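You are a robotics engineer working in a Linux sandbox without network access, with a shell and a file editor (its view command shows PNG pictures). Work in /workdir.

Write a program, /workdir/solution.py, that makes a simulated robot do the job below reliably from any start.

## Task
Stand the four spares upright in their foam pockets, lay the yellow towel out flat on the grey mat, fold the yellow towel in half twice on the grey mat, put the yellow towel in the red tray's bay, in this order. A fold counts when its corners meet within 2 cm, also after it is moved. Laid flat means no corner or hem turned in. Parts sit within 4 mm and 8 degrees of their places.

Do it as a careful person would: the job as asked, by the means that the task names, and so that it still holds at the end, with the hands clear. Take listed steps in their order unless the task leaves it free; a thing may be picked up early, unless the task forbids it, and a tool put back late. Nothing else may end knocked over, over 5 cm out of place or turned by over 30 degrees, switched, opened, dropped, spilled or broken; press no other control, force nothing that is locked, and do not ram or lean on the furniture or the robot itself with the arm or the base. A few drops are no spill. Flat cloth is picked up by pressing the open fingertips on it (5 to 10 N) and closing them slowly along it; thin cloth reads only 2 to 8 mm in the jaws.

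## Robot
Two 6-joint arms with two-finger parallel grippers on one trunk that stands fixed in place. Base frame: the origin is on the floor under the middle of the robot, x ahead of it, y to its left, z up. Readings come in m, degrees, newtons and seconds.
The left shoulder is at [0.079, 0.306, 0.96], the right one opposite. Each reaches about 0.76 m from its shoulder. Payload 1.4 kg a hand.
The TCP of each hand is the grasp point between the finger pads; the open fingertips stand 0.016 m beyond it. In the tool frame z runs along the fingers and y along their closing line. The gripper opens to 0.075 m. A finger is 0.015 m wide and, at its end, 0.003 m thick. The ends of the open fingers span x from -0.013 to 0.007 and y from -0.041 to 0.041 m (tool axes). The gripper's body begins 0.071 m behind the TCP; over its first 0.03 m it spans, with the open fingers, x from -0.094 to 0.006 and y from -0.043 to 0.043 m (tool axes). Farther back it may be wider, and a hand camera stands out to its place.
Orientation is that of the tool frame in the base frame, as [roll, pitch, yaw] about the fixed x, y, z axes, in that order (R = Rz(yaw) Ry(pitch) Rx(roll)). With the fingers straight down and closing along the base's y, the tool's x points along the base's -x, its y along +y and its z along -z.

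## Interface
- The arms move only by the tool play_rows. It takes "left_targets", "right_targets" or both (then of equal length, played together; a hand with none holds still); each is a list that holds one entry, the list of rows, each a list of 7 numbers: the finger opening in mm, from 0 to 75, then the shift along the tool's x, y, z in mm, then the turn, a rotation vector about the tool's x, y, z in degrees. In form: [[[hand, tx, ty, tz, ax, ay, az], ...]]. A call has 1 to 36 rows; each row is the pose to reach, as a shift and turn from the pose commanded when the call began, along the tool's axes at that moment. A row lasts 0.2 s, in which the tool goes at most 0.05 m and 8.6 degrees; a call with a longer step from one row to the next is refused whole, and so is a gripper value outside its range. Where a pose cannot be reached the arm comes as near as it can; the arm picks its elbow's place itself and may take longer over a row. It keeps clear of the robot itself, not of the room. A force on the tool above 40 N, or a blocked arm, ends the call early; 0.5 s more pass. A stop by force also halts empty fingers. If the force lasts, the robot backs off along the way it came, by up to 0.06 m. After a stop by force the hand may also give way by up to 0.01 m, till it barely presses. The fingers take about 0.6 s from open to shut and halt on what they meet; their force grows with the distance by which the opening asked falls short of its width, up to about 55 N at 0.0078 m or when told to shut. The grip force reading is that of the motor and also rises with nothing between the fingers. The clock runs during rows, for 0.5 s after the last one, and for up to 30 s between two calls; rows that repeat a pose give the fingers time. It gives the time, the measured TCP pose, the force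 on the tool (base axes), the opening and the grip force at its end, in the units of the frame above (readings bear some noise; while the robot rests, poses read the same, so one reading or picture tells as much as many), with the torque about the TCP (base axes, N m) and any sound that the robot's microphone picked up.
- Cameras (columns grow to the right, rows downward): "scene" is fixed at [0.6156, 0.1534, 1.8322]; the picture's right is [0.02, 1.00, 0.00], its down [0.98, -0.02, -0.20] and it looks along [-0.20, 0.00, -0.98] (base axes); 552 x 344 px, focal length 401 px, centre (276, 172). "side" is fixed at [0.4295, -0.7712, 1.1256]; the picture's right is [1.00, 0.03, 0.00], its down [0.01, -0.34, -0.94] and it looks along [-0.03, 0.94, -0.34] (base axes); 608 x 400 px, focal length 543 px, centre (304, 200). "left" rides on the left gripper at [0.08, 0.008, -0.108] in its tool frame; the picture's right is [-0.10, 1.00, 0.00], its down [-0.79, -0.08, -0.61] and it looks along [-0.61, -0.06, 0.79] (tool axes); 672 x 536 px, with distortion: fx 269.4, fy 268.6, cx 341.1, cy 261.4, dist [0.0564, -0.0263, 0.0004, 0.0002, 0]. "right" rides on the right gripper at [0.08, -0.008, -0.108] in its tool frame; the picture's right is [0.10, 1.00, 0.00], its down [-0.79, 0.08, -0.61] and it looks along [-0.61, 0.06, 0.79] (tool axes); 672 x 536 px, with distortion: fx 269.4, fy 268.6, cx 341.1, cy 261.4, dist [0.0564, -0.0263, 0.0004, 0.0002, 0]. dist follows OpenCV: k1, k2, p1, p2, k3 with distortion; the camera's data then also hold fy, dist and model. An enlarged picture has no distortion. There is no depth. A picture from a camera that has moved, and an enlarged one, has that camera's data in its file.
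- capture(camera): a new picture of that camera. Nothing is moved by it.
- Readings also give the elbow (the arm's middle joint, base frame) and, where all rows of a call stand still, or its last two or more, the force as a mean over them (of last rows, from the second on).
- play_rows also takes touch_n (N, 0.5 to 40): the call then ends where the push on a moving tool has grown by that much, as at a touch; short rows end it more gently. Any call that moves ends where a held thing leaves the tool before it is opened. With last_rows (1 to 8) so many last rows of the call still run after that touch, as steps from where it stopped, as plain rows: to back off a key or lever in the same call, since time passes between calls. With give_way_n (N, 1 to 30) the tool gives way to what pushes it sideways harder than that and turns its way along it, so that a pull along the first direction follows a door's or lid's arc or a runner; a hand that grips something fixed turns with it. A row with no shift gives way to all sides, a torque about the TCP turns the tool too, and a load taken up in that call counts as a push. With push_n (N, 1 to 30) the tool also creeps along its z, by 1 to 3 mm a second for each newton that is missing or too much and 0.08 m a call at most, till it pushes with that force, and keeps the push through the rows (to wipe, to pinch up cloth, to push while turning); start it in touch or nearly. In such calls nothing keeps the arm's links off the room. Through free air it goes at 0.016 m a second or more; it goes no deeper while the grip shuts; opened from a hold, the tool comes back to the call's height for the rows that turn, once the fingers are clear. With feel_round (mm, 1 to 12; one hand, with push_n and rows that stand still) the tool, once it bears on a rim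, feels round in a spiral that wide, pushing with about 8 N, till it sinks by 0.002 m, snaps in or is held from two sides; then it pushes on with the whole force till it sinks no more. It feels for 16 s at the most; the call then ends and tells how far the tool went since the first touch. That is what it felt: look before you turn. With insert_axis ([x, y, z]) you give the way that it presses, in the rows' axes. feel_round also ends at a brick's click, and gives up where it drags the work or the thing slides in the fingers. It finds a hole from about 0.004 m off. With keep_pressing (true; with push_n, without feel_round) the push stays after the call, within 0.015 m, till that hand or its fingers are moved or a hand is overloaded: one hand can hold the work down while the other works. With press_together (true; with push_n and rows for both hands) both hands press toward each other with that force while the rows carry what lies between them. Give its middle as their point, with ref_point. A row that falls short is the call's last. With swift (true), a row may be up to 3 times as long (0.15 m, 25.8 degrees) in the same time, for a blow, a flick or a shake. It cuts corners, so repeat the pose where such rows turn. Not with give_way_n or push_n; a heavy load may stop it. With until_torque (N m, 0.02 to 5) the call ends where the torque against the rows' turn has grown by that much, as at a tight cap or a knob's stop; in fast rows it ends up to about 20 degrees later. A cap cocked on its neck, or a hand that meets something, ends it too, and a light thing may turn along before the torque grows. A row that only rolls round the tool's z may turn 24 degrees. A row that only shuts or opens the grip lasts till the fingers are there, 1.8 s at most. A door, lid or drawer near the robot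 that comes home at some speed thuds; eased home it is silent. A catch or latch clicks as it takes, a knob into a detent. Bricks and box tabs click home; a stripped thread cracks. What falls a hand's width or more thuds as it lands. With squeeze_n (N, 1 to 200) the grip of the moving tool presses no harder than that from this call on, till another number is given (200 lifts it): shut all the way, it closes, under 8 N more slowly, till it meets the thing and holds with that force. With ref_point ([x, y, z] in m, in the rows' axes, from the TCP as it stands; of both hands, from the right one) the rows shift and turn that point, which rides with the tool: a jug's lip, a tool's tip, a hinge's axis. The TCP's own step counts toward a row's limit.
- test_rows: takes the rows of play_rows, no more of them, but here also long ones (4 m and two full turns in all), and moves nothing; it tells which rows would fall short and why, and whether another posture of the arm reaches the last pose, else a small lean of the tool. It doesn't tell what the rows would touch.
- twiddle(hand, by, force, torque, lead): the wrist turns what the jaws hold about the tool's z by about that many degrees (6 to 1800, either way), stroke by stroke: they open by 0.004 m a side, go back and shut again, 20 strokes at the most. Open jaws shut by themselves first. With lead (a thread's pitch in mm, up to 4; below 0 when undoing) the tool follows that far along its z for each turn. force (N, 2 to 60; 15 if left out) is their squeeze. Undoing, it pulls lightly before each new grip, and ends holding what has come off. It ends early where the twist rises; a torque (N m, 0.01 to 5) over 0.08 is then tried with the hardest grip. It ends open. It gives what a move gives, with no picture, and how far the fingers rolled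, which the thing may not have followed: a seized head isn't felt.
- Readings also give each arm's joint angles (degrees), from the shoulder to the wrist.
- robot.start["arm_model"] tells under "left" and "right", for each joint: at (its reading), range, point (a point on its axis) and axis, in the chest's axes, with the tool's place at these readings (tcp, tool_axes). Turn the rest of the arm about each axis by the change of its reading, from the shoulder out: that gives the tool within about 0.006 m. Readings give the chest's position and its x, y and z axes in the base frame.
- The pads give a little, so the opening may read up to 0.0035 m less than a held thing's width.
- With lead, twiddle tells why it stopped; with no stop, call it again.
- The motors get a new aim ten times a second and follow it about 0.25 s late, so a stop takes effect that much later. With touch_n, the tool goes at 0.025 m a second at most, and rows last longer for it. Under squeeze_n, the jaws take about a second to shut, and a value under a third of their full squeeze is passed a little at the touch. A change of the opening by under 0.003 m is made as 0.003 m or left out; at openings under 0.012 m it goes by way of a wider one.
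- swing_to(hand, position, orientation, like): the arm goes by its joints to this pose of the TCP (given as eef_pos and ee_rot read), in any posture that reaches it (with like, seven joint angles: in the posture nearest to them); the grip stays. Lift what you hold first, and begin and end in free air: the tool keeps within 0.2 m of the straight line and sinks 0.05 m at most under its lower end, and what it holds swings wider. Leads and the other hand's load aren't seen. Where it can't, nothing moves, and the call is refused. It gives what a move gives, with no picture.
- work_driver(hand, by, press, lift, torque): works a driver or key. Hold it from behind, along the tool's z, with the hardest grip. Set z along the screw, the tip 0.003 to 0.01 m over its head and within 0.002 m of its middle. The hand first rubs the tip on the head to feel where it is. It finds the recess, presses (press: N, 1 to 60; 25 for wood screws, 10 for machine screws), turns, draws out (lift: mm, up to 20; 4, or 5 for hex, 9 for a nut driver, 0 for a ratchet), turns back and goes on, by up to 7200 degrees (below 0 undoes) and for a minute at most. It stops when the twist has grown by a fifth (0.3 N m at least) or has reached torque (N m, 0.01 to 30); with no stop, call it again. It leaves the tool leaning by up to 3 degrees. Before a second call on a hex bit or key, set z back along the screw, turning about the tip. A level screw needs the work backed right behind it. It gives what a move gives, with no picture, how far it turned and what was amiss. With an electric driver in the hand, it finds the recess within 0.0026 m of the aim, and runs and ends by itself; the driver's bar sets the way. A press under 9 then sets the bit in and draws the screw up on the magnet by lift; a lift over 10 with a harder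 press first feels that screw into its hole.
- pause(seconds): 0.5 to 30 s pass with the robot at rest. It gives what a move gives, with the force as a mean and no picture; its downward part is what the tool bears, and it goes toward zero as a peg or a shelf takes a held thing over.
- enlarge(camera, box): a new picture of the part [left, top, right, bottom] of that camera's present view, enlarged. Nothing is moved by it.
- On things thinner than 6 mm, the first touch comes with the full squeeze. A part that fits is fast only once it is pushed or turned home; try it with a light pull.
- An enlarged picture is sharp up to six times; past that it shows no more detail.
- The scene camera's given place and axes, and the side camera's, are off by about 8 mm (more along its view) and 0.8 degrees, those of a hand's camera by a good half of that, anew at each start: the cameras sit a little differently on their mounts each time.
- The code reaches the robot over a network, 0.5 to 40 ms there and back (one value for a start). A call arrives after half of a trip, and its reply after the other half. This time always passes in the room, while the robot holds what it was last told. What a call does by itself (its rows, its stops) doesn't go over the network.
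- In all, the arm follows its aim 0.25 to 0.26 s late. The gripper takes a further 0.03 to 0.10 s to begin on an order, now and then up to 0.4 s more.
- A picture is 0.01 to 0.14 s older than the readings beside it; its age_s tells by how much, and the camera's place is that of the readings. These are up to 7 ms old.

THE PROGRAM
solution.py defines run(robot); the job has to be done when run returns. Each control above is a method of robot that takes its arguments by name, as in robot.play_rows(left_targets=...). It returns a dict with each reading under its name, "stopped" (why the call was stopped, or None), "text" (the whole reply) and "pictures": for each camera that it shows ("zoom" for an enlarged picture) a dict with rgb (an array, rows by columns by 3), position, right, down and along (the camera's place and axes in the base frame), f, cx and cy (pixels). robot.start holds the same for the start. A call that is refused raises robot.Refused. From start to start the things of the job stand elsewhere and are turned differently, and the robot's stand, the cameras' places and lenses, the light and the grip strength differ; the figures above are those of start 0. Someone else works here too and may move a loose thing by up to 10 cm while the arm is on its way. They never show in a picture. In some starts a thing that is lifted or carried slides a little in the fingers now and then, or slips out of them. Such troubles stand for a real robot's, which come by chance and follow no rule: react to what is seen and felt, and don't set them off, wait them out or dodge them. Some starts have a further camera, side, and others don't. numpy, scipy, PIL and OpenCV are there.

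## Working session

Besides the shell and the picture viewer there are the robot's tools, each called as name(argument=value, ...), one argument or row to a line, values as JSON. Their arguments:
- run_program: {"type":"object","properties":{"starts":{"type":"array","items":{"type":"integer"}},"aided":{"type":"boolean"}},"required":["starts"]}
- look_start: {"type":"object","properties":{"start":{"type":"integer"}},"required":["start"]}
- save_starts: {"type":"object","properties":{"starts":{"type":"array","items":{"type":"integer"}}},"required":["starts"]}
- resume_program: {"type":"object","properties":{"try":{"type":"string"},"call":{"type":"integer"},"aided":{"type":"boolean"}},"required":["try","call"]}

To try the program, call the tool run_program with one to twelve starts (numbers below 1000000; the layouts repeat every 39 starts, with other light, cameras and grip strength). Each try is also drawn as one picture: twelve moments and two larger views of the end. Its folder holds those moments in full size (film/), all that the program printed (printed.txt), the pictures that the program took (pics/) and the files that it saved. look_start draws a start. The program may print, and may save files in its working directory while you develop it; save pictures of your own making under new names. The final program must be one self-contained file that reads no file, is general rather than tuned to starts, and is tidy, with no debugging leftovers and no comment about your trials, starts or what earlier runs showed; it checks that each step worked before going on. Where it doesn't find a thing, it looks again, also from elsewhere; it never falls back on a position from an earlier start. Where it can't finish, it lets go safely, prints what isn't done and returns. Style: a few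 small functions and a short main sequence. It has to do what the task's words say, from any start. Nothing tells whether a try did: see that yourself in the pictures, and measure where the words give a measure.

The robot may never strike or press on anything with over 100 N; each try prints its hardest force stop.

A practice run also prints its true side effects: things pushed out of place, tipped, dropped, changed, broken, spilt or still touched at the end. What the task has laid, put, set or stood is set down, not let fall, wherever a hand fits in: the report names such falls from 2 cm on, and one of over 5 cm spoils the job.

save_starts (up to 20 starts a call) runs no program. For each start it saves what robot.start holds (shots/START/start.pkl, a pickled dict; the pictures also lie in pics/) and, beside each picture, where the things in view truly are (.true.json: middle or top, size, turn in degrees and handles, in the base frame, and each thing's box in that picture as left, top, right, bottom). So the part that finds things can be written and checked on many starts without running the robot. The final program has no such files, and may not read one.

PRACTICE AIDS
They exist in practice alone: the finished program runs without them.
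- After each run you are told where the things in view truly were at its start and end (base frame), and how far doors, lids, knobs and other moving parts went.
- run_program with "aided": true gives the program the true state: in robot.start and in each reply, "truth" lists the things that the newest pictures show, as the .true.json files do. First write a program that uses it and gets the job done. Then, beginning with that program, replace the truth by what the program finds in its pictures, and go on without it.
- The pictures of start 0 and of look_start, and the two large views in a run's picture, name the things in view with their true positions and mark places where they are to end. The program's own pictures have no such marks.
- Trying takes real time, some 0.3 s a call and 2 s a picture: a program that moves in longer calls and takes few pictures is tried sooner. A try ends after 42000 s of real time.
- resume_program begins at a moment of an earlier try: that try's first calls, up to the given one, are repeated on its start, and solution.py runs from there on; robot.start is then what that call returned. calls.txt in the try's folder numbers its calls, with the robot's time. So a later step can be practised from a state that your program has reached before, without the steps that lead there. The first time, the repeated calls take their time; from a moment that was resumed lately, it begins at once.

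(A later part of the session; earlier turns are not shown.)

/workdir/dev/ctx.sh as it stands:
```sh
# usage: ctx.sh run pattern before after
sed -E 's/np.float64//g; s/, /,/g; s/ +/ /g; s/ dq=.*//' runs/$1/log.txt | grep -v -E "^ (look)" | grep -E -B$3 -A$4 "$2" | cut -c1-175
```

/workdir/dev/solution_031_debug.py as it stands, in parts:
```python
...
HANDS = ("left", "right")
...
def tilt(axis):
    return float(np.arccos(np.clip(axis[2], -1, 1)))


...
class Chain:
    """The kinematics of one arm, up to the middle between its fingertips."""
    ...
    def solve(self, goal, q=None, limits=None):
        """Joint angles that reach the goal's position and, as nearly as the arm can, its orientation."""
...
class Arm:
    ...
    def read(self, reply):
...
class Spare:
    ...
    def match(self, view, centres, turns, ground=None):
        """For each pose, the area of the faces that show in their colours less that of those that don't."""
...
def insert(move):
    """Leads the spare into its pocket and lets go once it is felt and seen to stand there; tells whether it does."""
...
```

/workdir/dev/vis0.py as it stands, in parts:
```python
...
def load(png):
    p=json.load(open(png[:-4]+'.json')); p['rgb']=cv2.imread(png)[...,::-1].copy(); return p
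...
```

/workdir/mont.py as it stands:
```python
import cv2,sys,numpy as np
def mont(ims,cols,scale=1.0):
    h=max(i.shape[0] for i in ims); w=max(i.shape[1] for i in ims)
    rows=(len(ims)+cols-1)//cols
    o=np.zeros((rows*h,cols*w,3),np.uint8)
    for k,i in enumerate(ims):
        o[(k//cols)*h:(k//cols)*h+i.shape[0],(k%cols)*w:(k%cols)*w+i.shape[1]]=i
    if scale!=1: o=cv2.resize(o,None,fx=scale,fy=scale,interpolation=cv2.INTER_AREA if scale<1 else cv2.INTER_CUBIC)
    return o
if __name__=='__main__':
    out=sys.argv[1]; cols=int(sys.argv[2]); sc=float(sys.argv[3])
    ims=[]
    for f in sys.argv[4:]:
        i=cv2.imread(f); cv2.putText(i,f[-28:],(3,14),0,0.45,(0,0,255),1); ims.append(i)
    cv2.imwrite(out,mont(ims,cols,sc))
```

```bash
cd /workdir; cat > dev/t67.py <<'EOF'
exec(open('/workdir/dev/lib.py').read())
S=pickle.load(open('/workdir/shots/0/start.pkl','rb'))
C=Chain(S,'left'); print(np.degrees(C.range))
for f in sorted(glob.glob('/workdir/runs/031_start28/v*.pkl')):
    k=pickle.load(open(f,'rb')); a=k['arms']['left']
    if a['pose'][0][0]>0.42 and (k['t']>330 or 'left' in f):
        q=C.solve(a['reading'],None,C.range)
        print(f[-14:],k['t'],a['pose'][0],round(np.degrees(tilt(-a['pose'][1][:,2]))),np.degrees(q).round(1),np.degrees(a['error'][:6]).round(1),(a['error'][6:9]*1000).round())
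EOF
python dev/t67.py
```

```text
[[-148.  -88.    2.  -88.    2. -118.]
 [ 173.  118.  175.   88.  178.  118.]]
/v001_left.pkl 10.7 [0.4813 0.3104 0.9254] 4 [ -0.   39.5  57.6  80.7  89.8 -17.7] [ 0.2  1.5  0.9  2.7 -2.2 -1.4] [30.  4.  2.]
/v003_left.pkl 13.1 [0.5053 0.3051 0.867 ] 0 [-2.1 43.7 63.8 67.4 92.2 17. ] [-0.   1.1  1.2  2.8 -2.3 -1.2] [32.  4.  2.]
/v005_left.pkl 15.2 [0.4777 0.3023 0.8438] 0 [ 0.7 37.8 79.  57.8 92.6 -4.1] [ 0.   1.2  0.6  3.5 -2.2 -1.1] [32.  2. -0.]
/v017_left.pkl 30.8 [0.6629 0.3922 0.8038] 23 [-8.  68.5 33.8 49.6 98.  15.9] [-0.   0.4  0.9  3.9 -2.1 -1.1] [32.  5.  2.]
/v026_left.pkl 45.7 [0.6606 0.3939 0.81  ] 23 [-8.2 67.3 34.8 49.9 98.  15.9] [-0.   0.4  0.9  3.9 -2.1 -1.1] [32.  5.  2.]
/v028_left.pkl 50.0 [0.6702 0.3966 0.8238] 40 [-8.7 48.4 74.1 12.6 97.4 13.1] [-0.   0.4  0.9  3.9 -2.1 -1.1] [32.  5.  2.]
/v037_left.pkl 65.2 [0.657  0.4886 0.819 ] 26 [-18.1  69.2  30.   49.2  89.9  -6.7] [-0.   0.4  0.9  3.9 -2.1 -1.1] [32.  5.  2.]
/v046_left.pkl 80.6 [0.649  0.4862 0.8102] 25 [-17.8  67.7  34.6  47.4  92.4   0.1] [-0.   0.4  0.9  3.9 -2.1 -1.1] [32.  5.  2.]
/v075_left.pkl 155.6 [0.4628 0.3982 0.8155] 1 [-14.4  38.7  86.3  48.6  91.9  -0.9] [-0.6 -0.4  1.3  4.9 -2.1 -1.9] [41. -1. -1.]
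/v077_left.pkl 163.3 [0.4574 0.3977 0.7793] 0 [-14.5  41.7  89.9  42.9  92.1  -2.9] [-0.6 -0.3  1.5  4.8 -2.1 -1.8] [41. -2. -1.]
/v091_left.pkl 212.5 [0.6515 0.3923 0.7979] 21 [-8.1 64.3 42.9 45.9 97.8 16. ] [-0.8 -0.1  1.6  4.9 -2.2 -1.9] [41. -3. -1.]
/v093_left.pkl 219.3 [0.6547 0.3985 0.7607] 21 [-8.5 67.6 44.9 40.7 98.3 14.7] [-0.8 -0.1  1.6  4.9 -2.2 -1.9] [42. -3. -1.]
/v107_left.pkl 275.3 [0.649  0.4867 0.8077] 24 [-18.4  66.8  36.7  46.2  89.9  -7.4] [-0.7 -0.   1.6  4.8 -2.2 -2.3] [42. -2.  0.]
/v109_left.pkl 279.4 [0.6824 0.4982 0.8108] 35 [-18.2  63.4  47.   29.   91.   -4.4] [-0.9 -0.2  1.4  4.9 -2.4 -2. ] [42. -3. -0.]
/v111_left.pkl 283.8 [0.6527 0.4915 0.8068] 34 [-18.1  54.7  64.   21.1  94.2   4.4] [-0.9 -0.1  1.4  4.9 -2.4 -1.9] [42. -3. -0.]
/v113_left.pkl 290.4 [0.6468 0.4875 0.7702] 34 [-17.3  56.1  69.2  14.9  96.6   8.2] [-0.9  0.2  1.5  4.9 -2.5 -1.9] [42. -2. -1.]
/v131_left.pkl 342.3 [0.5219 0.0247 0.7942] 2 [29.7 69.8 32.7 72.6 93.6 72.5] [-0.7  0.4  1.7  4.8 -2.4 -2.1] [42. -2.  2.]
/v132_zoom.pkl 361.8 [0.5961 0.3699 0.8883] 10 [ -5.2  57.9  33.7  72.2  92.3 -29.8] [-0.7  0.4  1.7  4.8 -2.4 -2.1] [42. -2.  2.]
v133_right.pkl 367.6 [0.5999 0.3711 0.8861] 10 [ -5.3  58.7  32.5  72.1  92.3 -29.8] [-0.7  0.4  1.7  4.8 -2.4 -2.1] [42. -2.  2.]
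/v134_zoom.pkl 397.0 [0.5705 0.4151 0.7935] 19 [-19.   71.6  30.6  71.   73.5 -12.1] [-0.7  0.4  1.7  4.8 -2.4 -2.1] [42. -2.  2.]
/v142_left.pkl 464.4 [0.4375 0.3592 0.8055] 28 [ -2.   49.8  75.8  76.   93.1 -89.5] [-0.4  0.2  1.4  4.7 -1.9 -1.6] [44. -4.  2.]
v143_right.pkl 464.4 [0.4375 0.3592 0.8055] 28 [ -2.   49.8  75.8  76.   93.1 -89.5] [-0.4  0.2  1.4  4.7 -1.9 -1.6] [44. -4.  2.]
/v147_left.pkl 489.6 [0.4693 0.0151 0.7993] 4 [34.  58.9 53.8 64.7 93.5 69.1] [-0.6 -0.1  1.5  4.7 -2.  -1.8] [43. -2.  1.]
/v148_zoom.pkl 513.4 [0.5942 0.3656 0.8873] 9 [ -5.2  58.3  33.9  73.   91.1 -29.8] [-0.6 -0.1  1.5  4.7 -2.  -1.8] [43. -2.  1.]
/v149_zoom.pkl 522.2 [0.5543 0.3639 0.7975] 1 [ -5.3  58.2  55.2  60.1  91.8 -29.9] [-0.6 -0.1  1.5  4.7 -2.  -1.8] [43. -2.  1.]
v150_right.pkl 528.5 [0.5548 0.3648 0.7974] 1 [ -5.3  58.3  55.   60.1  91.8 -29.9] [-0.6 -0.1  1.5  4.7 -2.  -1.8] [43. -2.  1.]
/v153_left.pkl 576.7 [0.5933 0.3852 0.809 ] 10 [ -9.4  65.2  38.2  66.2  83.7 -41.2] [-0.6 -0.1  1.5  4.7 -2.  -1.8] [43. -2.  1.]
/v154_zoom.pkl 595.9 [0.5849 0.366  0.8816] 7 [ -5.3  58.   35.7  73.6  91.4 -29.9] [-0.6 -0.1  1.5  4.7 -2.  -1.8] [43. -2.  1.]
v155_right.pkl 601.7 [0.5831 0.3665 0.879 ] 6 [ -5.4  58.3  35.9  73.7  91.4 -30. ] [-0.6 -0.1  1.5  4.7 -2.  -1.8] [43. -2.  1.]
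/v156_zoom.pkl 630.0 [0.5604 0.4135 0.7929] 19 [-19.3  70.6  33.9  71.4  73.3 -12.1] [-0.6 -0.1  1.5  4.7 -2.  -1.8] [43. -2.  1.]
/v164_left.pkl 706.1 [0.438  0.365  0.8053] 27 [ -2.7  49.7  76.   75.6  93.4 -90.3] [-0.2 -0.1  1.7  4.7 -2.  -1.7] [44. -2.  1.]
v165_right.pkl 706.1 [0.438  0.365  0.8053] 27 [ -2.7  49.7  76.   75.6  93.4 -90.3] [-0.2 -0.1  1.7  4.7 -2.  -1.7] [44. -2.  1.]
/v176_left.pkl 772.0 [0.5241 0.3584 0.7639] 46 [-22.   74.3  42.6  75.8  49.4 -41.4] [-0.1 -0.2  1.4  4.5 -1.6 -1.9] [41. -2.  0.]
/v180_left.pkl 793.4 [0.5833 0.3791 0.7926] 16 [ -7.7  63.8  44.4  65.2 108.3  68.7] [-0.5 -0.2  1.6  4.7 -1.7 -1.8] [39. -4. -0.]
/v181_zoom.pkl 814.0 [0.6096 0.376  0.8893] 13 [ -6.2  60.9  28.4  72.1  91.1 -30.8] [-0.5 -0.2  1.6  4.7 -1.7 -1.8] [39. -4. -0.]
v182_right.pkl 820.8 [0.6027 0.3761 0.8628] 10 [ -6.3  61.2  33.8  69.   91.1 -30.8] [-0.5 -0.2  1.6  4.7 -1.7 -1.8] [39. -4. -0.]
/v185_left.pkl 869.4 [0.4528 0.358  0.787 ] 4 [ -8.5  38.7  93.6  43.2  88.1 -22. ] [-0.5 -0.2  1.1  4.7 -1.7 -2. ] [40. -3. -0.]
/v186_zoom.pkl 892.8 [0.5951 0.3761 0.873 ] 9 [ -6.3  60.3  33.6  71.9  91.  -31.6] [-0.5 -0.2  1.1  4.7 -1.7 -2. ] [40. -3. -0.]
v187_right.pkl 898.6 [0.5941 0.3762 0.8613] 8 [ -6.4  61.9  33.1  72.   90.9 -31.7] [-0.5 -0.2  1.1  4.7 -1.7 -2. ] [40. -3. -0.]
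/v188_zoom.pkl 908.0 [0.5944 0.3766 0.8619] 8 [ -6.4  61.8  33.1  71.9  90.9 -31.7] [-0.5 -0.2  1.1  4.7 -1.7 -2. ] [40. -3. -0.]
v189_right.pkl 913.8 [0.5948 0.3769 0.8622] 8 [ -6.4  61.7  33.3  71.7  91.  -31.7] [-0.5 -0.2  1.1  4.7 -1.7 -2. ] [40. -3. -0.]
/v190_zoom.pkl 941.2 [0.5964 0.4244 0.7859] 20 [-18.8  78.2  19.1  71.7  73.  -16.5] [-0.5 -0.2  1.1  4.7 -1.7 -2. ] [40. -3. -0.]
/v191_zoom.pkl 948.0 [0.5827 0.4186 0.7764] 22 [-19.8  71.7  35.1  64.   69.8 -15.9] [-0.5 -0.2  1.1  4.7 -1.7 -2. ] [40. -3. -0.]
v192_right.pkl 954.4 [0.583  0.4184 0.7773] 22 [-19.8  71.8  34.7  64.3  69.8 -15.8] [-0.5 -0.2  1.1  4.7 -1.7 -2. ] [40. -3. -0.]
```

```bash
cd /workdir; cat > dev/t68.py <<'EOF'
exec(open('/workdir/dev/lib.py').read())
S=pickle.load(open('/workdir/shots/0/start.pkl','rb'))
rows=[]
for d in sorted(glob.glob('/workdir/runs/0[23]*')):
    if d.split('/')[-1][:3] not in('026','027','030','031'): continue
    fs=sorted(glob.glob(d+'/v*.pkl'))
    if len(fs)<30: continue
    k=pickle.load(open(fs[len(fs)*2//3],'rb')); L=open(d+'/log.txt').read().split('\n')
    for h in HANDS:
        e=np.degrees(k['arms'][h]['error'][:6]); dq=[]
        for l in L:
            m=re.match(r'\s+t=(\S+) '+h+r' p=\[(.*?)\].*F=\[(.*?)\].*dq=\[(.*?)\]',l)
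            if m and float(m[2].split()[2])>0.746: dq.append(float(m[4].split()[3]))
        dq=np.sort(dq)
        rows.append((e[1]+e[2]+e[3],d.split('/')[-1],h,e.round(1),(k['arms'][h]['error'][6:9]*1000).round(),dq[:4]))
for r in sorted(rows,key=lambda r:-r[0])[:34]: print(round(r[0],1),*r[1:])
print(np.percentile([r[0] for r in rows],[0,10,25,50,75,90,100]))
EOF
python dev/t68.py | sed 's/  */ /g'
```

```text
6.0 031_start28 left [-0.6 0.1 1.3 4.6 -1.8 -2. ] [44. -4. 2.] [-11.2 -10.9 -10.6 -10.3]
5.6 030_start20 right [ 0.4 1.8 -1.4 5.2 0.9 -0.5] [ 19. -19. -1.] [-3.2 -2.8 -2.6 -2.3]
4.0 030_start23 left [-0.1 0.4 -0.6 4.2 0.8 -2.8] [17. 1. -1.] [-1.2 -1.1 -0.8 -0.8]
3.6 030_start14 right [ 0.3 1.6 -2.1 4.1 2.2 0.4] [13. -3. -0.] [-3.6 -2.8 -2.5 -2.4]
3.4 027_start53 right [-0.1 0.7 -0.1 2.8 2.1 0.5] [17. 4. 2.] [-2.7 -1.3 -1.2 -1.2]
3.3 030_start8 right [ 0.2 0.1 -0.4 3.7 -0.1 -1.6] [ 5. -6. -2.] [-3.3 -3. -2.9 -2.7]
3.2 030_start15 right [ 0.1 1.2 -0.8 2.8 -1.5 -0.6] [ 4. -7. 4.] [-2.9 -2.9 -2.8 -1.6]
3.2 031_start32 right [ 0.1 0.6 -0.5 3.2 0.1 -0. ] [32. 8. -1.] [-0.8 -0.6 -0.5 -0.5]
3.2 031_start27 right [-0.7 0.4 -0.6 3.3 -1.1 -2.4] [ 7. 0. -2.] [-15.6 -12.8 -7.9 -4. ]
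3.2 031_start27 left [ 0. 0.2 1.1 1.9 -1.5 0.2] [15. 6. 2.] [-1. -0.9 -0.9 -0.8]
2.6 030_start46 left [0.1 0.3 0.6 1.7 0.4 1.2] [12. -2. -1.] [-1.7 -1.2 -1. -0.9]
2.5 031_start36 left [ 0.7 1. -0.5 2. -0.3 -2.2] [14. 1. 3.] [-0.7 -0.6 -0.6 -0.4]
2.4 030_start25 left [ 0.1 1.6 -1.3 2.1 0.8 -3.1] [ 5. -25. 5.] [-1.1 -0.9 -0.8 -0.7]
2.2 027_start46 left [ 0.2 0.2 -1. 3.1 1.2 0.9] [10. 2. -6.] [-0.7 -0.7 -0.5 -0.4]
2.2 031_start34 left [0.1 0.5 0.9 0.9 0. 1.8] [ 15. -12. 3.] [-1. -1. -1. -0.8]
2.1 027_start44 right [-1.3 0.6 -0.3 1.7 -2.7 -0.8] [ 7. -8. 2.] [-3.1 -2.1 -1.6 -1.3]
2.1 031_start32 left [ 0.1 -0. 1.3 0.8 1.6 -0.4] [29. 6. 0.] [-1. -0.5 -0.5 -0.4]
1.9 027_start52 right [ 0.5 0.4 0.5 1. 1.1 -3.1] [ 9. -3. 3.] [-1.1 -0.6 -0.6 -0.6]
1.9 027_start39 left [ 0.2 0.1 0.4 1.3 -1.2 1.1] [2. 4. 3.] [-1.5 -1.2 -0.6 -0.6]
1.8 030_start52 right [ 0.1 0.6 -0.3 1.6 1.3 -3.6] [4. 1. 2.] [-1. -0.5 -0.5 -0.3]
1.7 031_start29 right [-0.3 1. 0.1 0.6 -2. -3. ] [21. 16. 5.] [-2.9 -1.6 -1.5 -1.4]
1.7 026_start13 right [ 0.3 0.3 -0.1 1.4 1.7 -3.6] [-1. -6. 1.] [-2.6 -2.3 -2. -2. ]
1.5 027_start42 left [ 1.2 -0. 0.7 0.8 2.9 0.9] [19. 8. -1.] [-1.7 -1.3 -1.1 -0.9]
1.4 027_start48 left [-0.3 0.8 0.3 0.3 -1. -3.7] [ 8. 17. 5.] [-1.3 -1.3 -1.1 -0.7]
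1.2 027_start53 left [ 0.5 0.3 0.9 -0. 2.2 -2.2] [12. -2. 3.] [-1.3 -1.2 -1.1 -1. ]
1.2 027_start58 left [ 0.7 0.8 0.6 -0.1 1.6 1.3] [22. 2. 6.] [-0.8 -0.7 -0.7 -0.7]
1.2 027_start41 left [ 0.2 -0.3 0.6 0.9 -0.6 -3.1] [12. 23. -1.] [-1.1 -1. -0.9 -0.7]
1.2 030_start11 right [-0.3 0.3 -0.8 1.6 0.7 0.7] [-4. -9. -1.] [-2.6 -2.6 -2.5 -2.3]
1.1 031_start30 left [-0.1 0.9 0.6 -0.4 -1.7 0.6] [ 2. 14. 4.] [-1.5 -0.6 -0.6 -0.5]
1.1 030_start24 right [-0.4 1.3 -0.7 0.5 0. 0.9] [ 11. -16. 2.] [-2.4 -2.2 -2. -2. ]
1.0 027_start52 left [ 0. 0.2 0.6 0.3 2.4 -0.9] [-7. -6. 2.] [-0.8 -0.4 -0.4 -0.3]
0.8 030_start23 right [ 0.3 -0.2 0.2 0.9 0.7 -1.5] [ 4. 2. -2.] [-3.8 -3.4 -3. -2.9]
0.7 030_start14 left [ 0.6 0.1 -0.2 0.8 2.2 -2. ] [ 8. -6. -2.] [-1.2 -1. -0.9 -0.9]
0.6 030_start52 left [-0.1 -0. 0.8 -0.2 2.5 -0.5] [-7. -6. 1.] [-4.5 -3.3 -2.6 -1.7]
[-5.9499 -3.0138 -1.293 0.161 1.4267 3.1029 6.0377]
```

```bash
cd /workdir; sed -E 's/np.float64//g; s/, /,/g; s/ +/ /g; s/ w=.* dq/ dq/' runs/031_start27/log.txt | grep -v -E "^ (view|find)|^SPARE" | grep -B8 -A6 -E "right p=.*dq=\[ ?\S+ \S+ \S+ -(1[0-9]|[5-9])\.|STOP|SHORT" | cut -c1-190 | head -120; cat runs/031_start27/printed.txt
```

```text
 look right 138 d [-0.4 -3.1 -1.2] [ 0. -0.3 0.5] sd [0.7 0.1 0.4]
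 t=482.9 left p=[0.4382 0.3328 0.7496] e=[-4.2 -0.5 3.6] r=[-0. 1.2 0.1] tilt=30 F=[-6.7 -0.3 1.8] dq=[ 0. -0. -0.2 1.4 -0.1 0.1]
 t=482.9 right p=[ 0.4335 -0.0084 0.7523] e=[6.3 5.9 6.3] r=[ 1.1 -1.6 0.2] tilt=18 F=[-6.6 -2.9 2.9] dq=[ 0.1 -0.3 -1.3 -0.3 0.1 -0. ]
 t=483.6 left p=[0.4371 0.333 0.7491] e=[-5.4 -0.3 3.1] r=[-0. 1.5 0.1] tilt=30 F=[-0.1 -0.5 2.3] dq=[ 0. 0.1 -0.2 1.5 -0.1 0.1]
 t=483.6 right p=[ 0.4328 -0.0092 0.7502] e=[5.7 5. 4.2] r=[ 1.3 -1. -0.1] tilt=19 F=[1.8 3.3 5.2] dq=[-0.1 0.1 -1.5 -0.1 -0.4 -0.1]
 lean [(30.0),(16.0)]
 grip 485.7 [(0.0167,0.0),(0.0163,0.0)] None
 t=486.7 left p=[0.442 0.3337 0.7496] e=[-0.7 -0.1 -1.6] r=[0.1 0.2 0.1] tilt=29 F=[-0.5 -0.8 -1.6] dq=[ 0. 0.2 0. -0.1 0.1 0.2]
 t=486.7 right p=[ 0.4317 -0.015 0.7592] e=[-7.5 -7.3 -2.2] r=[ 1.9 -2. 0.1] tilt=17 F=[5.9 4.7 0. ] dq=[ -0.3 -10.3 20.5 -12.8 -0.3 -0.5]
 t=489.0 left p=[0.4839 0.3336 0.7965] e=[ 3.8 -0.2 -1.2] r=[-0. -0.7 -0.1] tilt=21 F=[-0.7 0.8 -1.5] dq=[ 0. 0.3 -0.6 -0.4 0. -0.1]
 t=489.0 right p=[ 0.4645 -0.0108 0.8214] e=[-2.7 -3.1 9.5] r=[ 3.4 -4.6 -0. ] tilt=17 F=[ 1.8 1.6 -1.8] dq=[ -0.2 -13.4 23.3 -15.6 -0.2 -0.1]
 t=495.7 left p=[0.1131 0.5103 0.9848] e=[ 0.4 -3.3 4.8] r=[ 0.8 -0.1 -0.6] tilt=1 F=[1.2 3. 1.3] dq=[ 0.4 -1.4 0.1 0.5 0. -0.2]
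 t=495.7 right p=[ 0.2554 -0.3684 0.9521] e=[-17.5 -11.8 -27.9] r=[ 3.6 -4.1 0.3] tilt=5 F=[ 3.1 -0.5 0.8] dq=[-7.3 -5.4 10.9 -7.9 -4.8 -7.5]
TOWEL 112 495.7 box [142. 385.] at [-116. 19.] yaw -1.7 area 0.506
folded? [1. 3.8] 0.943
MISFIT 114 2 true None seen 15 with covered 15 [[-50,206,14],[-50,210,6],[-39,200,6],[-39,200,6],[-50,199,3]]
MISFIT 115 2 true None seen 10 with covered 10 [[-50,-164,14],[-54,-173,6],[-52,-172,6],[-52,-172,6],[-50,-165,3]]
STEP fold_across 495.7
pinch left [-116,-172,0] [0.0298 0.9996 0. ] 0.0 True 0.03 pitch 0 lean 11
 t=503.2 left p=[ 0.3702 -0.0284 0.8004] e=[-2.2 -5. 1.9] r=[-0.8 -0.4 -0.4] tilt=10 F=[-5.4 5.2 0.3] dq=[ 0.5 -0.7 0.8 -0.9 -0.3 0.1]
 look left 119 d [-3.4 0.2 -3.2] [ 0.7 0. -0.1] sd [0.6 0.3 0.6]
 hem -1.0 0.52
 t=504.8 left p=[ 0.3717 -0.023 0.7502] e=[-0.8 1.4 -4.3] r=[ 0.4 -0.1 0.1] tilt=11 F=[-0.1 -0.2 1.5] dq=[ 0.1 0.2 0.7 -0.7 0.4 0.2]
 t=505.7 left p=[ 0.3711 -0.0228 0.7422] e=[-1.4 1.6 3.7] r=[ 0.1 0.4 -0.1] tilt=11 F=[-4. 4.2 4.9] dq=[-0.1 -0.5 0.3 0.6 -0.2 -0.2]
STOP 508.6 stopped in row 12 (left hand): the force on the tool passed its limit at 52 N (the readings are from after the stop); the commanded pose is now the measured one []
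 t=510.5 left p=[0.3561 0.0022 0.7473] e=[-16.8 11.3 1.8] r=[1.8 4. 0.6] tilt=24 F=[-0.1 0.9 0.6] dq=[-0.1 -1.2 3.6 1.6 -1.9 -0.1]
 t=512.6 left p=[ 0.3555 -0.0034 0.748 ] e=[-17. 21. 4.5] r=[4.2 4.5 1. ] tilt=16 F=[ 4.4 -4.7 2.8] dq=[-0.5 0.3 0.4 5.5 -0.5 0.4]
 t=514.2 left p=[0.3482 0.0052 0.798 ] e=[-7.3 8.6 -5. ] r=[2.1 3.5 0.5] tilt=13 F=[ 5. -4.1 -1.2] dq=[-0.5 2.4 -2.2 3.7 -1. -0.3]
TROUBLE 514.2 a move was stopped
 regained [0. 0. 0.004]
 regained [0. 0. 0.004]
SHORT 517.1 None ['row 4 (row 4: joint 4 at its end (1 is at the shoulder); short by 0.026 m and 1.0 degrees)']
TROUBLE 517.1 an arm cannot go there
 t=523.1 left p=[0.1132 0.5131 0.9829] e=[ 0.5 -0.5 2.9] r=[0.3 0.2 0.2] tilt=0 F=[1.5 2.9 0.9] dq=[ 0.3 -0.3 -0.4 0.5 0.3 0.5]
 t=523.1 right p=[ 0.2723 -0.3565 0.9788] e=[-0.6 0.1 -1.2] r=[ 0.4 0.1 -0.1] tilt=0 F=[-2.1 -0.3 -2.8] dq=[-0.3 0. 0.3 -0.1 -0.4 -0.2]
TOWEL 117 523.1 box [146. 381.] at [-121. 8.] yaw -3.4 area 0.491
folded? [ 1.8 187.3] 0.898
folded? [4.8 0.3] 0.898
Trying again: the solder reel is not where it was seen
Trying again: a move was stopped
Trying again: an arm cannot go there
```

```bash
cd /workdir; cat > dev/t69.py <<'EOF'
exec(open('/workdir/dev/lib.py').read())
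out={}
for d in sorted(glob.glob('/workdir/shots/*')):
    s=int(d.split('/')[-1]); f=glob.glob(d+'/**/*scene*.true.json',recursive=True)
    if not f: continue
    T=json.load(open(f[0])); T=T if isinstance(T,list) else T.get('things',T)
    t={x['name']:x for x in T}
    g=lambda n,k:(np.round(t[n][k][:2],3).tolist() if n in t and k in t[n] else None)
    out.setdefault(s%39,(s,g('grey mat','top'),g("red tray's bay",'top'),g('narrow spares board','centre')))
for k in sorted(out): print(k,out[k])
for s in range(26,38):
    fs=sorted(glob.glob(f'/workdir/runs/031_start{s}/v*.pkl'))
    if fs: k=pickle.load(open(fs[0],'rb')); print(s,k['bench']['mat'][0],k['bench']['tray'][0],k['bench']['board'][0])
EOF
python dev/t69.py; cat dev/t59.py; cat dev/fake.py
```

```text
0 (0, [0.54, 0.185], [0.557, -0.145], [0.495, 0.47])
1 (1, [0.49, 0.135], [0.507, -0.195], [0.445, 0.432])
2 (119, [0.49, 0.235], [0.507, -0.095], [0.454, 0.516])
3 (120, [0.49, 0.135], [0.507, -0.195], [0.441, 0.432])
4 (121, [0.49, 0.135], [0.507, -0.195], [0.445, 0.42])
5 (122, [0.44, 0.185], [0.457, -0.145], [0.391, 0.461])
6 (123, [0.44, 0.185], [0.457, -0.145], [0.397, 0.476])
7 (124, [0.54, 0.185], [0.557, -0.145], [0.495, 0.458])
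8 (125, [0.49, 0.135], [0.507, -0.195], [0.443, 0.432])
9 (126, [0.39, 0.135], [0.407, -0.195], [0.339, 0.429])
10 (10, [0.54, 0.135], [0.557, -0.195], [0.495, 0.42])
11 (11, [0.44, 0.185], [0.457, -0.145], [0.414, 0.483])
12 (12, [0.39, 0.135], [0.407, -0.195], [0.363, 0.417])
13 (13, [0.54, 0.085], [0.557, -0.245], [0.502, 0.365])
14 (131, [0.39, 0.235], [0.407, -0.095], [0.369, 0.518])
15 (132, [0.54, 0.185], [0.557, -0.145], [0.495, 0.47])
16 (133, [0.44, 0.185], [0.457, -0.145], [0.394, 0.477])
17 (134, [0.54, 0.085], [0.557, -0.245], [0.501, 0.375])
18 (135, [0.49, 0.185], [0.507, -0.145], [0.445, 0.47])
19 (136, [0.39, 0.135], [0.407, -0.195], [0.344, 0.423])
20 (137, [0.49, 0.135], [0.507, -0.195], [0.437, 0.423])
21 (138, [0.49, 0.185], [0.507, -0.145], [0.434, 0.467])
22 (139, [0.49, 0.135], [0.507, -0.195], [0.445, 0.42])
23 (140, [0.49, 0.135], [0.507, -0.195], [0.445, 0.42])
24 (141, [0.44, 0.185], [0.457, -0.145], [0.404, 0.466])
25 (142, [0.49, 0.135], [0.507, -0.195], [0.445, 0.436])
27 [0.4885 0.1373 0.735 ] [ 0.4614 -0.1924  0.765 ] [0.4485 0.4196 0.744 ]
28 [0.5561 0.1838 0.735 ] [ 0.5331 -0.1455  0.765 ] [0.5444 0.4396 0.744 ]
29 [0.5035 0.1544 0.735 ] [ 0.4801 -0.1756  0.765 ] [0.457  0.4388 0.744 ]
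30 [0.4396 0.1949 0.735 ] [ 0.4132 -0.1346  0.765 ] [0.4002 0.4847 0.744 ]
32 [0.5086 0.1454 0.735 ] [ 0.4839 -0.1858  0.765 ] [0.4638 0.43   0.744 ]
33 [0.5085 0.1414 0.735 ] [ 0.4841 -0.1887  0.765 ] [0.4607 0.4264 0.744 ]
34 [0.4959 0.1241 0.735 ] [ 0.4713 -0.2062  0.765 ] [0.4531 0.4082 0.744 ]
35 [0.4909 0.1959 0.735 ] [ 0.4649 -0.134   0.765 ] [0.4426 0.4568 0.744 ]
36 [0.4914 0.1346 0.735 ] [ 0.4651 -0.1983  0.765 ] [0.4469 0.4289 0.744 ]
37 [0.4858 0.1402 0.735 ] [ 0.4657 -0.192   0.765 ] [0.4613 0.417  0.744 ]
exec(open('/workdir/dev/fake.py').read())
def tell(*a): pass
for k in (15,18):
    rig=fake_rig(k); pic=rig.robot.start['pictures']['scene']; B=rig.bench=Bench(pic); v=View(pic,B.eye).classify(B.grey)
    rig.overview=lambda *a: v; rig.park=lambda *a: None
    rig.look=lambda h: v
    t=time.time(); loose=survey(rig); print(k,time.time()-t,[(s.name,s.pose and (s.pose[0].round(3),round(np.degrees(tilt(s.pose[1][:,2]))))) for s in loose])
    for s in loose:
        if s.pose: m=plan_move(rig,s)
    s=rig.spares[0]; print(best_fit(rig,s,hand_looks(rig,s),WEAK_FIT))
    s.pose=(B.mat.point(-0.1,-0.1,0.014),turn(X*np.pi/2)); m=plan_move(rig,s)
    s.pose=(B.mat.point(-0.1,-0.1,0.016),turn(X*np.pi)); m=plan_move(rig,s)
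exec(open('/workdir/dev/lib.py').read())
exec(open('/workdir/dev/aid.py').read()); LOOKS=False
VERB=[0]
def note(*a):
    if VERB[0] or not str(a[0]).startswith('   '): print(*a)
class Fake:
    Refused=KeyError
    def __init__(s,k):
        s.start=pickle.load(open(f'/workdir/shots/{k}/start.pkl','rb')); s.t=0; s.w={h:0.075 for h in HANDS}; s.rig=None; s.maxspan=1; s.pos={}
    def play_rows(s,**kw):
        r={'stopped':None}; n=0
        for h in HANDS:
            a=s.rig.arm[h]
            if h not in s.pos: s.pos[h]=[a.command,a.q.copy()]
            if h+'_targets' in kw:
                rows=np.array(kw[h+'_targets'][0]); n=len(rows); assert n<=36
                d=np.diff(np.vstack([np.zeros(7),rows]),axis=0); assert np.linalg.norm(d[:,1:4],axis=1).max()<50.01 and np.linalg.norm(d[:,4:],axis=1).max()<8.7*1.6,'step'
                (p,R),q=s.pos[h]; tcp=p-FINGERTIP*R[:,2]; row=rows[-1]; R2=R@turn(np.radians(row[4:])); pose=(tcp+R@row[1:4]/1000+FINGERTIP*R2[:,2],R2)
                qq=q
                for row in rows:
                    R3=R@turn(np.radians(row[4:])); qc=a.stated.solve((tcp+R@row[1:4]/1000+FINGERTIP*R3[:,2],R3),qq,a.stated.range); qq=qc
                    q=np.clip(q,qc-a.sag-SLACK+BACKLASH,qc-a.sag+SLACK-BACKLASH)
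                s.pos[h]=[pose,q]; s.w[h]=max(row[0]/1000,0.008)
            q=s.pos[h][1]; p,R=a.stated.pose(q)[0]; ang=np.zeros(7); ang[JOINTS]=np.degrees(q)
            r.update({h+'_eef_pos':p-FINGERTIP*R[:,2],h+'_ee_rot':Rotation.from_matrix(R).as_euler('xyz',degrees=True),h+'_joint angles':ang,h+'_grip_width':s.w[h],h+'_gripper_force':50,h+'_force':[0,0,0]})
        s.t+=0.2*n+0.5; r['t']=round(s.t,1); return r
def true_bench(k):
    T=truth(k); B=Bench.__new__(Bench); B.eye=None
    B.mat=Rect(T['grey mat']['top'],0,MAT_SIZE); B.tray=Rect(at_height(T['red call-out tray']['centre'],TRAY_RIM),0,TRAY_SIZE); B.board=Rect(at_height(T['narrow spares board']['centre'],BOARD_TOP),np.radians(T['narrow spares board']['yaw']+90),BOARD_SIZE)
    return B,T
class FV:
    classes=np.full((4,4),YELLOW)
    def project(s,p): return p
    def holds(s,p,m): return np.array([True])
def nearest(a,g): return a.true.pose(a.off_the_wall(a.true.solve(g)))[0]
def fake_rig(k):
    f=Fake(k); rig=Rig(f); f.rig=rig; rig.bench,rig.T=true_bench(k); rig.look=lambda h:None; rig.overview=lambda *a:FV(); rig.kept=0; rig.t=0
    move=rig.move
    for a in rig.arm.values(): a.leftmost=rig.bench.table.corners()[2:,1].min()-0.05
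    def mv(ways,*a,**kw):
        r=move(ways,*a,**kw)
        for h,w in ways.items():
            for g in (w if isinstance(w,list) else [w]):
                p,R=nearest(rig.arm[h],g)
                if norm(p-g[0])>0.003: print('  UNREACHED',h,g[0],round(norm(p-g[0]),3))
        return r
    rig.move=mv
    return rig
```

save_starts(
  starts=[26,27,28,29,30,31,32,33,34,35,36,37],
)

```text
shots/26: start.pkl, pics/000_scene.true.json, pics/000_right.true.json, pics/000_left.true.json, pics/000_side.true.json
shots/27: start.pkl, pics/000_scene.true.json, pics/000_right.true.json, pics/000_left.true.json, pics/000_side.true.json
shots/28: start.pkl, pics/000_scene.true.json, pics/000_right.true.json, pics/000_left.true.json, pics/000_side.true.json
shots/29: start.pkl, pics/000_scene.true.json, pics/000_right.true.json, pics/000_left.true.json, pics/000_side.true.json
shots/30: start.pkl, pics/000_scene.true.json, pics/000_right.true.json, pics/000_left.true.json, pics/000_side.true.json
shots/31: start.pkl, pics/000_scene.true.json, pics/000_right.true.json, pics/000_left.true.json, pics/000_side.true.json
shots/32: start.pkl, pics/000_scene.true.json, pics/000_right.true.json, pics/000_left.true.json, pics/000_side.true.json
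shots/33: start.pkl, pics/000_scene.true.json, pics/000_right.true.json, pics/000_left.true.json, pics/000_side.true.json
shots/34: start.pkl, pics/000_scene.true.json, pics/000_right.true.json, pics/000_left.true.json, pics/000_side.true.json
shots/35: start.pkl, pics/000_scene.true.json, pics/000_right.true.json, pics/000_left.true.json, pics/000_side.true.json
shots/36: start.pkl, pics/000_scene.true.json, pics/000_right.true.json, pics/000_left.true.json, pics/000_side.true.json
shots/37: start.pkl, pics/000_scene.true.json, pics/000_right.true.json, pics/000_left.true.json, pics/000_side.true.json
```

```bash
cd /workdir; python dev/t69.py | sed -n 27,38p; python - <<'EOF'
import sys; sys.path.insert(0,'/workdir')
import cv2
from mont import mont
ims=[cv2.imread(f'/workdir/shots/{s}/pics/000_{c}.png') for s in (26,31) for c in ('scene','side','left') if __import__('os').path.exists(f'/workdir/shots/{s}/pics/000_{c}.png')]
ims=[cv2.resize(i,(640,int(640*i.shape[0]/i.shape[1]))) for i in ims]
cv2.imwrite('/workdir/v/a.png',mont(ims,3))
import json
for s in (26,31):
    for t in json.load(open(f'/workdir/shots/{s}/pics/000_scene.true.json')): print(s,t['name'],t.get('centre',t.get('top')),t.get('yaw'))
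EOF
cat dev/t5.py; cat dev/t21.py
```

```text
26 (26, [0.54, -0.015], [0.557, -0.345], [0.492, 0.277])
27 (27, [0.49, 0.135], [0.507, -0.195], [0.446, 0.416])
28 (28, [0.54, 0.185], [0.557, -0.145], [0.531, 0.442])
29 (29, [0.49, 0.135], [0.507, -0.195], [0.445, 0.42])
30 (30, [0.44, 0.185], [0.457, -0.145], [0.4, 0.475])
31 (31, [0.54, -0.015], [0.557, -0.345], [0.493, 0.243])
32 (32, [0.49, 0.135], [0.507, -0.195], [0.445, 0.42])
33 (33, [0.49, 0.135], [0.507, -0.195], [0.445, 0.42])
34 (34, [0.49, 0.135], [0.507, -0.195], [0.445, 0.42])
35 (35, [0.49, 0.185], [0.507, -0.145], [0.442, 0.446])
36 (36, [0.49, 0.135], [0.507, -0.195], [0.443, 0.429])
37 (37, [0.49, 0.135], [0.507, -0.195], [0.468, 0.412])
exec(open('/workdir/dev/fake.py').read())
RealOutline=Outline; SH=[None]
class V:
    def project(s,p): return p
    def holds(s,p,m): return np.array([True])
def Outline(view,height=0,near=None):
    P=SH[0]; P=np.array(P() if callable(P) else P); P=np.c_[P[:,:2],np.full(len(P),TABLE+LAYER)]; o=RealOutline.__new__(RealOutline); ring=np.vstack([P,P[:1]])
    a=np.cross(P,np.roll(P,-1,0))[:,2].sum()/2; ring=ring[::int(np.sign(a))]; o.area=abs(a); o.view=V(); o.bulk=lambda p:0
    way=np.r_[0,np.cumsum(np.linalg.norm(np.diff(ring,axis=0),axis=1))]; o.points=np.transpose([np.interp(np.arange(0,way[-1],0.002),way,c) for c in ring.T]); o.centre=o.points.mean(0); o.exposure=lambda c,e:np.random.rand(); return o
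def glance(*a): pass
Pinch.check=lambda s,v:None
spans=[]
def kite():
    h=[h for h in HANDS if holds_cloth(rig.arm[h])][0]; sg=SIDE[h]; tip=rig.arm[h].pose[0][:2]-0.3*unit([0.22,0.26*sg])
    return tip+np.array([(0,0),(0,.1),(.1,.2),(.15,.15),(.1,0)])*[1,sg]
gap0=Line.gap
def gap(s):
    if not hasattr(s,'lim'): s.lim=spans.pop(0)
    return min(gap0(s),s.lim)
Line.gap=gap
tu=take_upper_flap
def take_upper_flap(rig,line):
    SH[0]=w+np.array([(.06,-.22),(.06,.22),(-.15,.07),(-.1,.0),(-.15,-.07)]); return tu(rig,line)
tl=take_lowest_corner
def take_lowest_corner(rig,h):
    SH[0]=kite; return tl(rig,h)
def fa(rig,o):
    SH[0]=Rect(S,0.02,(.14,.378)).corners(); fold_away(rig,o)
for k in map(int,sys.argv[2:]):
    rig=fake_rig(k); 
    for sp in rig.spares: sp.pose=sp.seat(rig.bench.foam.pose)
    rig.terrain=Terrain(rig.bench,rig.spares).including(rig.spares); M=rig.bench.mat.centre[:2]; W=work_centre(rig); w=W[:2]; print('=====',k,M,W)
    S=W.copy(); S[0]=max(.24,M[0]-.27)+.13
    spans[:]=[0.23,0.46,0.35,0.35]; low=[0]; play=rig.play
    def pl(paths,*a,**kw):
        for h,path in paths.items():
            for q in path:
                pose=rig.arm[h].true.pose(q)[0]; g=rig.terrain.gaps(placed(pose,hand_points(round(max(.008,rig.arm[h].opening),3)))); 
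                if g.min()<-0.008 and g.min()<low[0]-0.003: low[0]=g.min(); print('  COLLIDES',h,pose[0],round(g.min(),3))
        return play(paths,*a,**kw)
    rig.play=pl
    steps=((M+np.array([(-.028,-.164),(-.02,-.09),(0.02,0),(0,.08),(-.1,.07),(-.12,0),(-.1,-.15)]),spread_towel),(Rect(W,0.2,(.275,.37)).corners(),spread_towel),(Rect(W,0.02,(.28,.378)).corners(),fa),(Rect(S,0.02,(.14,.378)).corners(),fold_across),
      (Rect(S+(0,.094,0),0.02,(.14,.19)).corners(),turn_bundle),(Rect([max(.27,M[0]-.21)+.097,M[1]-.105,0],0.02,(.19,.14)).corners(),stow))
    for shape,f in steps[int(sys.argv[1]):]:
        try:
            SH[0]=shape; low[0]=0; f(rig,see_towel(rig)); a=rig.arm; print('   end tilt',[np.degrees(np.arcsin(a[h].pose[1][:2,2])).round() for h in HANDS])
        except Trouble as e: print('END',e)
    print('time',rig.t)
exec(open('/workdir/dev/fake.py').read())
def note(*a):
    if a[0]=='plan': LAST[0]=' '.join(str(x) for x in a[2:])
LAST=['']
def setup(k,rng=None):
    rig=fake_rig(k); B=rig.bench; rig.terrain=Terrain(B,rig.spares); pic=rig.robot.start['pictures']['scene']; b=Bench(pic)
    v=View(pic,(b.eye[0]+B.mat.centre-b.mat.centre,b.eye[1])).classify(b.grey); rig.terrain.heap_up(v,YELLOW,.075); rig.terrain.heap_up(v,NAVY,.14)
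    for s in rig.spares:
        t=rig.T.get(TN[s.name])
        if not t: continue
        c=np.array(t['centre']); away=unit(at_height(c-B.board.point(np.clip(B.board.local(c)[0],-.1,.1),0),0))
        R=turn(np.cross(Z,away)*np.radians(t['tilt']))@turn(Z*np.radians(t['yaw']+90)); s.pose=(c-R[:,2]*(.003 if s.name=='capacitor' else 0),R)
    return rig
def chain(rig,s):
    out=[]
    for i in range(4):
        t0=time.time()
        try: m=plan_move(rig,s)
        except Trouble as e: m=None
        if not m: out.append(f'FAIL {time.time()-t0:.1f}s'); return out
        a=m.arm; p=raised(compose(s.pose,m.grasp),.022); a.q=a.true.solve(p); a.pose=a.true.pose(a.q)[0]; r=m.route()
        miss=max(norm(nearest(a,g)[0]-g[0]) for g in r); top=max(g[0][2] for g in r)-compose(m.target,m.grasp)[0][2]
        out.append(f'{LAST[0]} {time.time()-t0:.1f}s up {top:.3f} miss {miss:.3f}'); s.pose=m.target
        if m.aim=='pocket': break
    return out
if __name__=='__main__':
  for k in map(int,sys.argv[1:]):
    rig=setup(k); print('==',k,rig.bench.mat.centre[:2])
    for s in rig.spares:
        if s.pose: h=f"{s.name[:5]} {s.pose[0][:2].round(2)} T{np.degrees(tilt(s.pose[1][:,2])):.0f}"; print(h,'\n      '.join(chain(rig,s)))Traceback (most recent call last):
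  File "<stdin>", line 9, in <module>
TypeError: string indices must be integers, not 'str'
```

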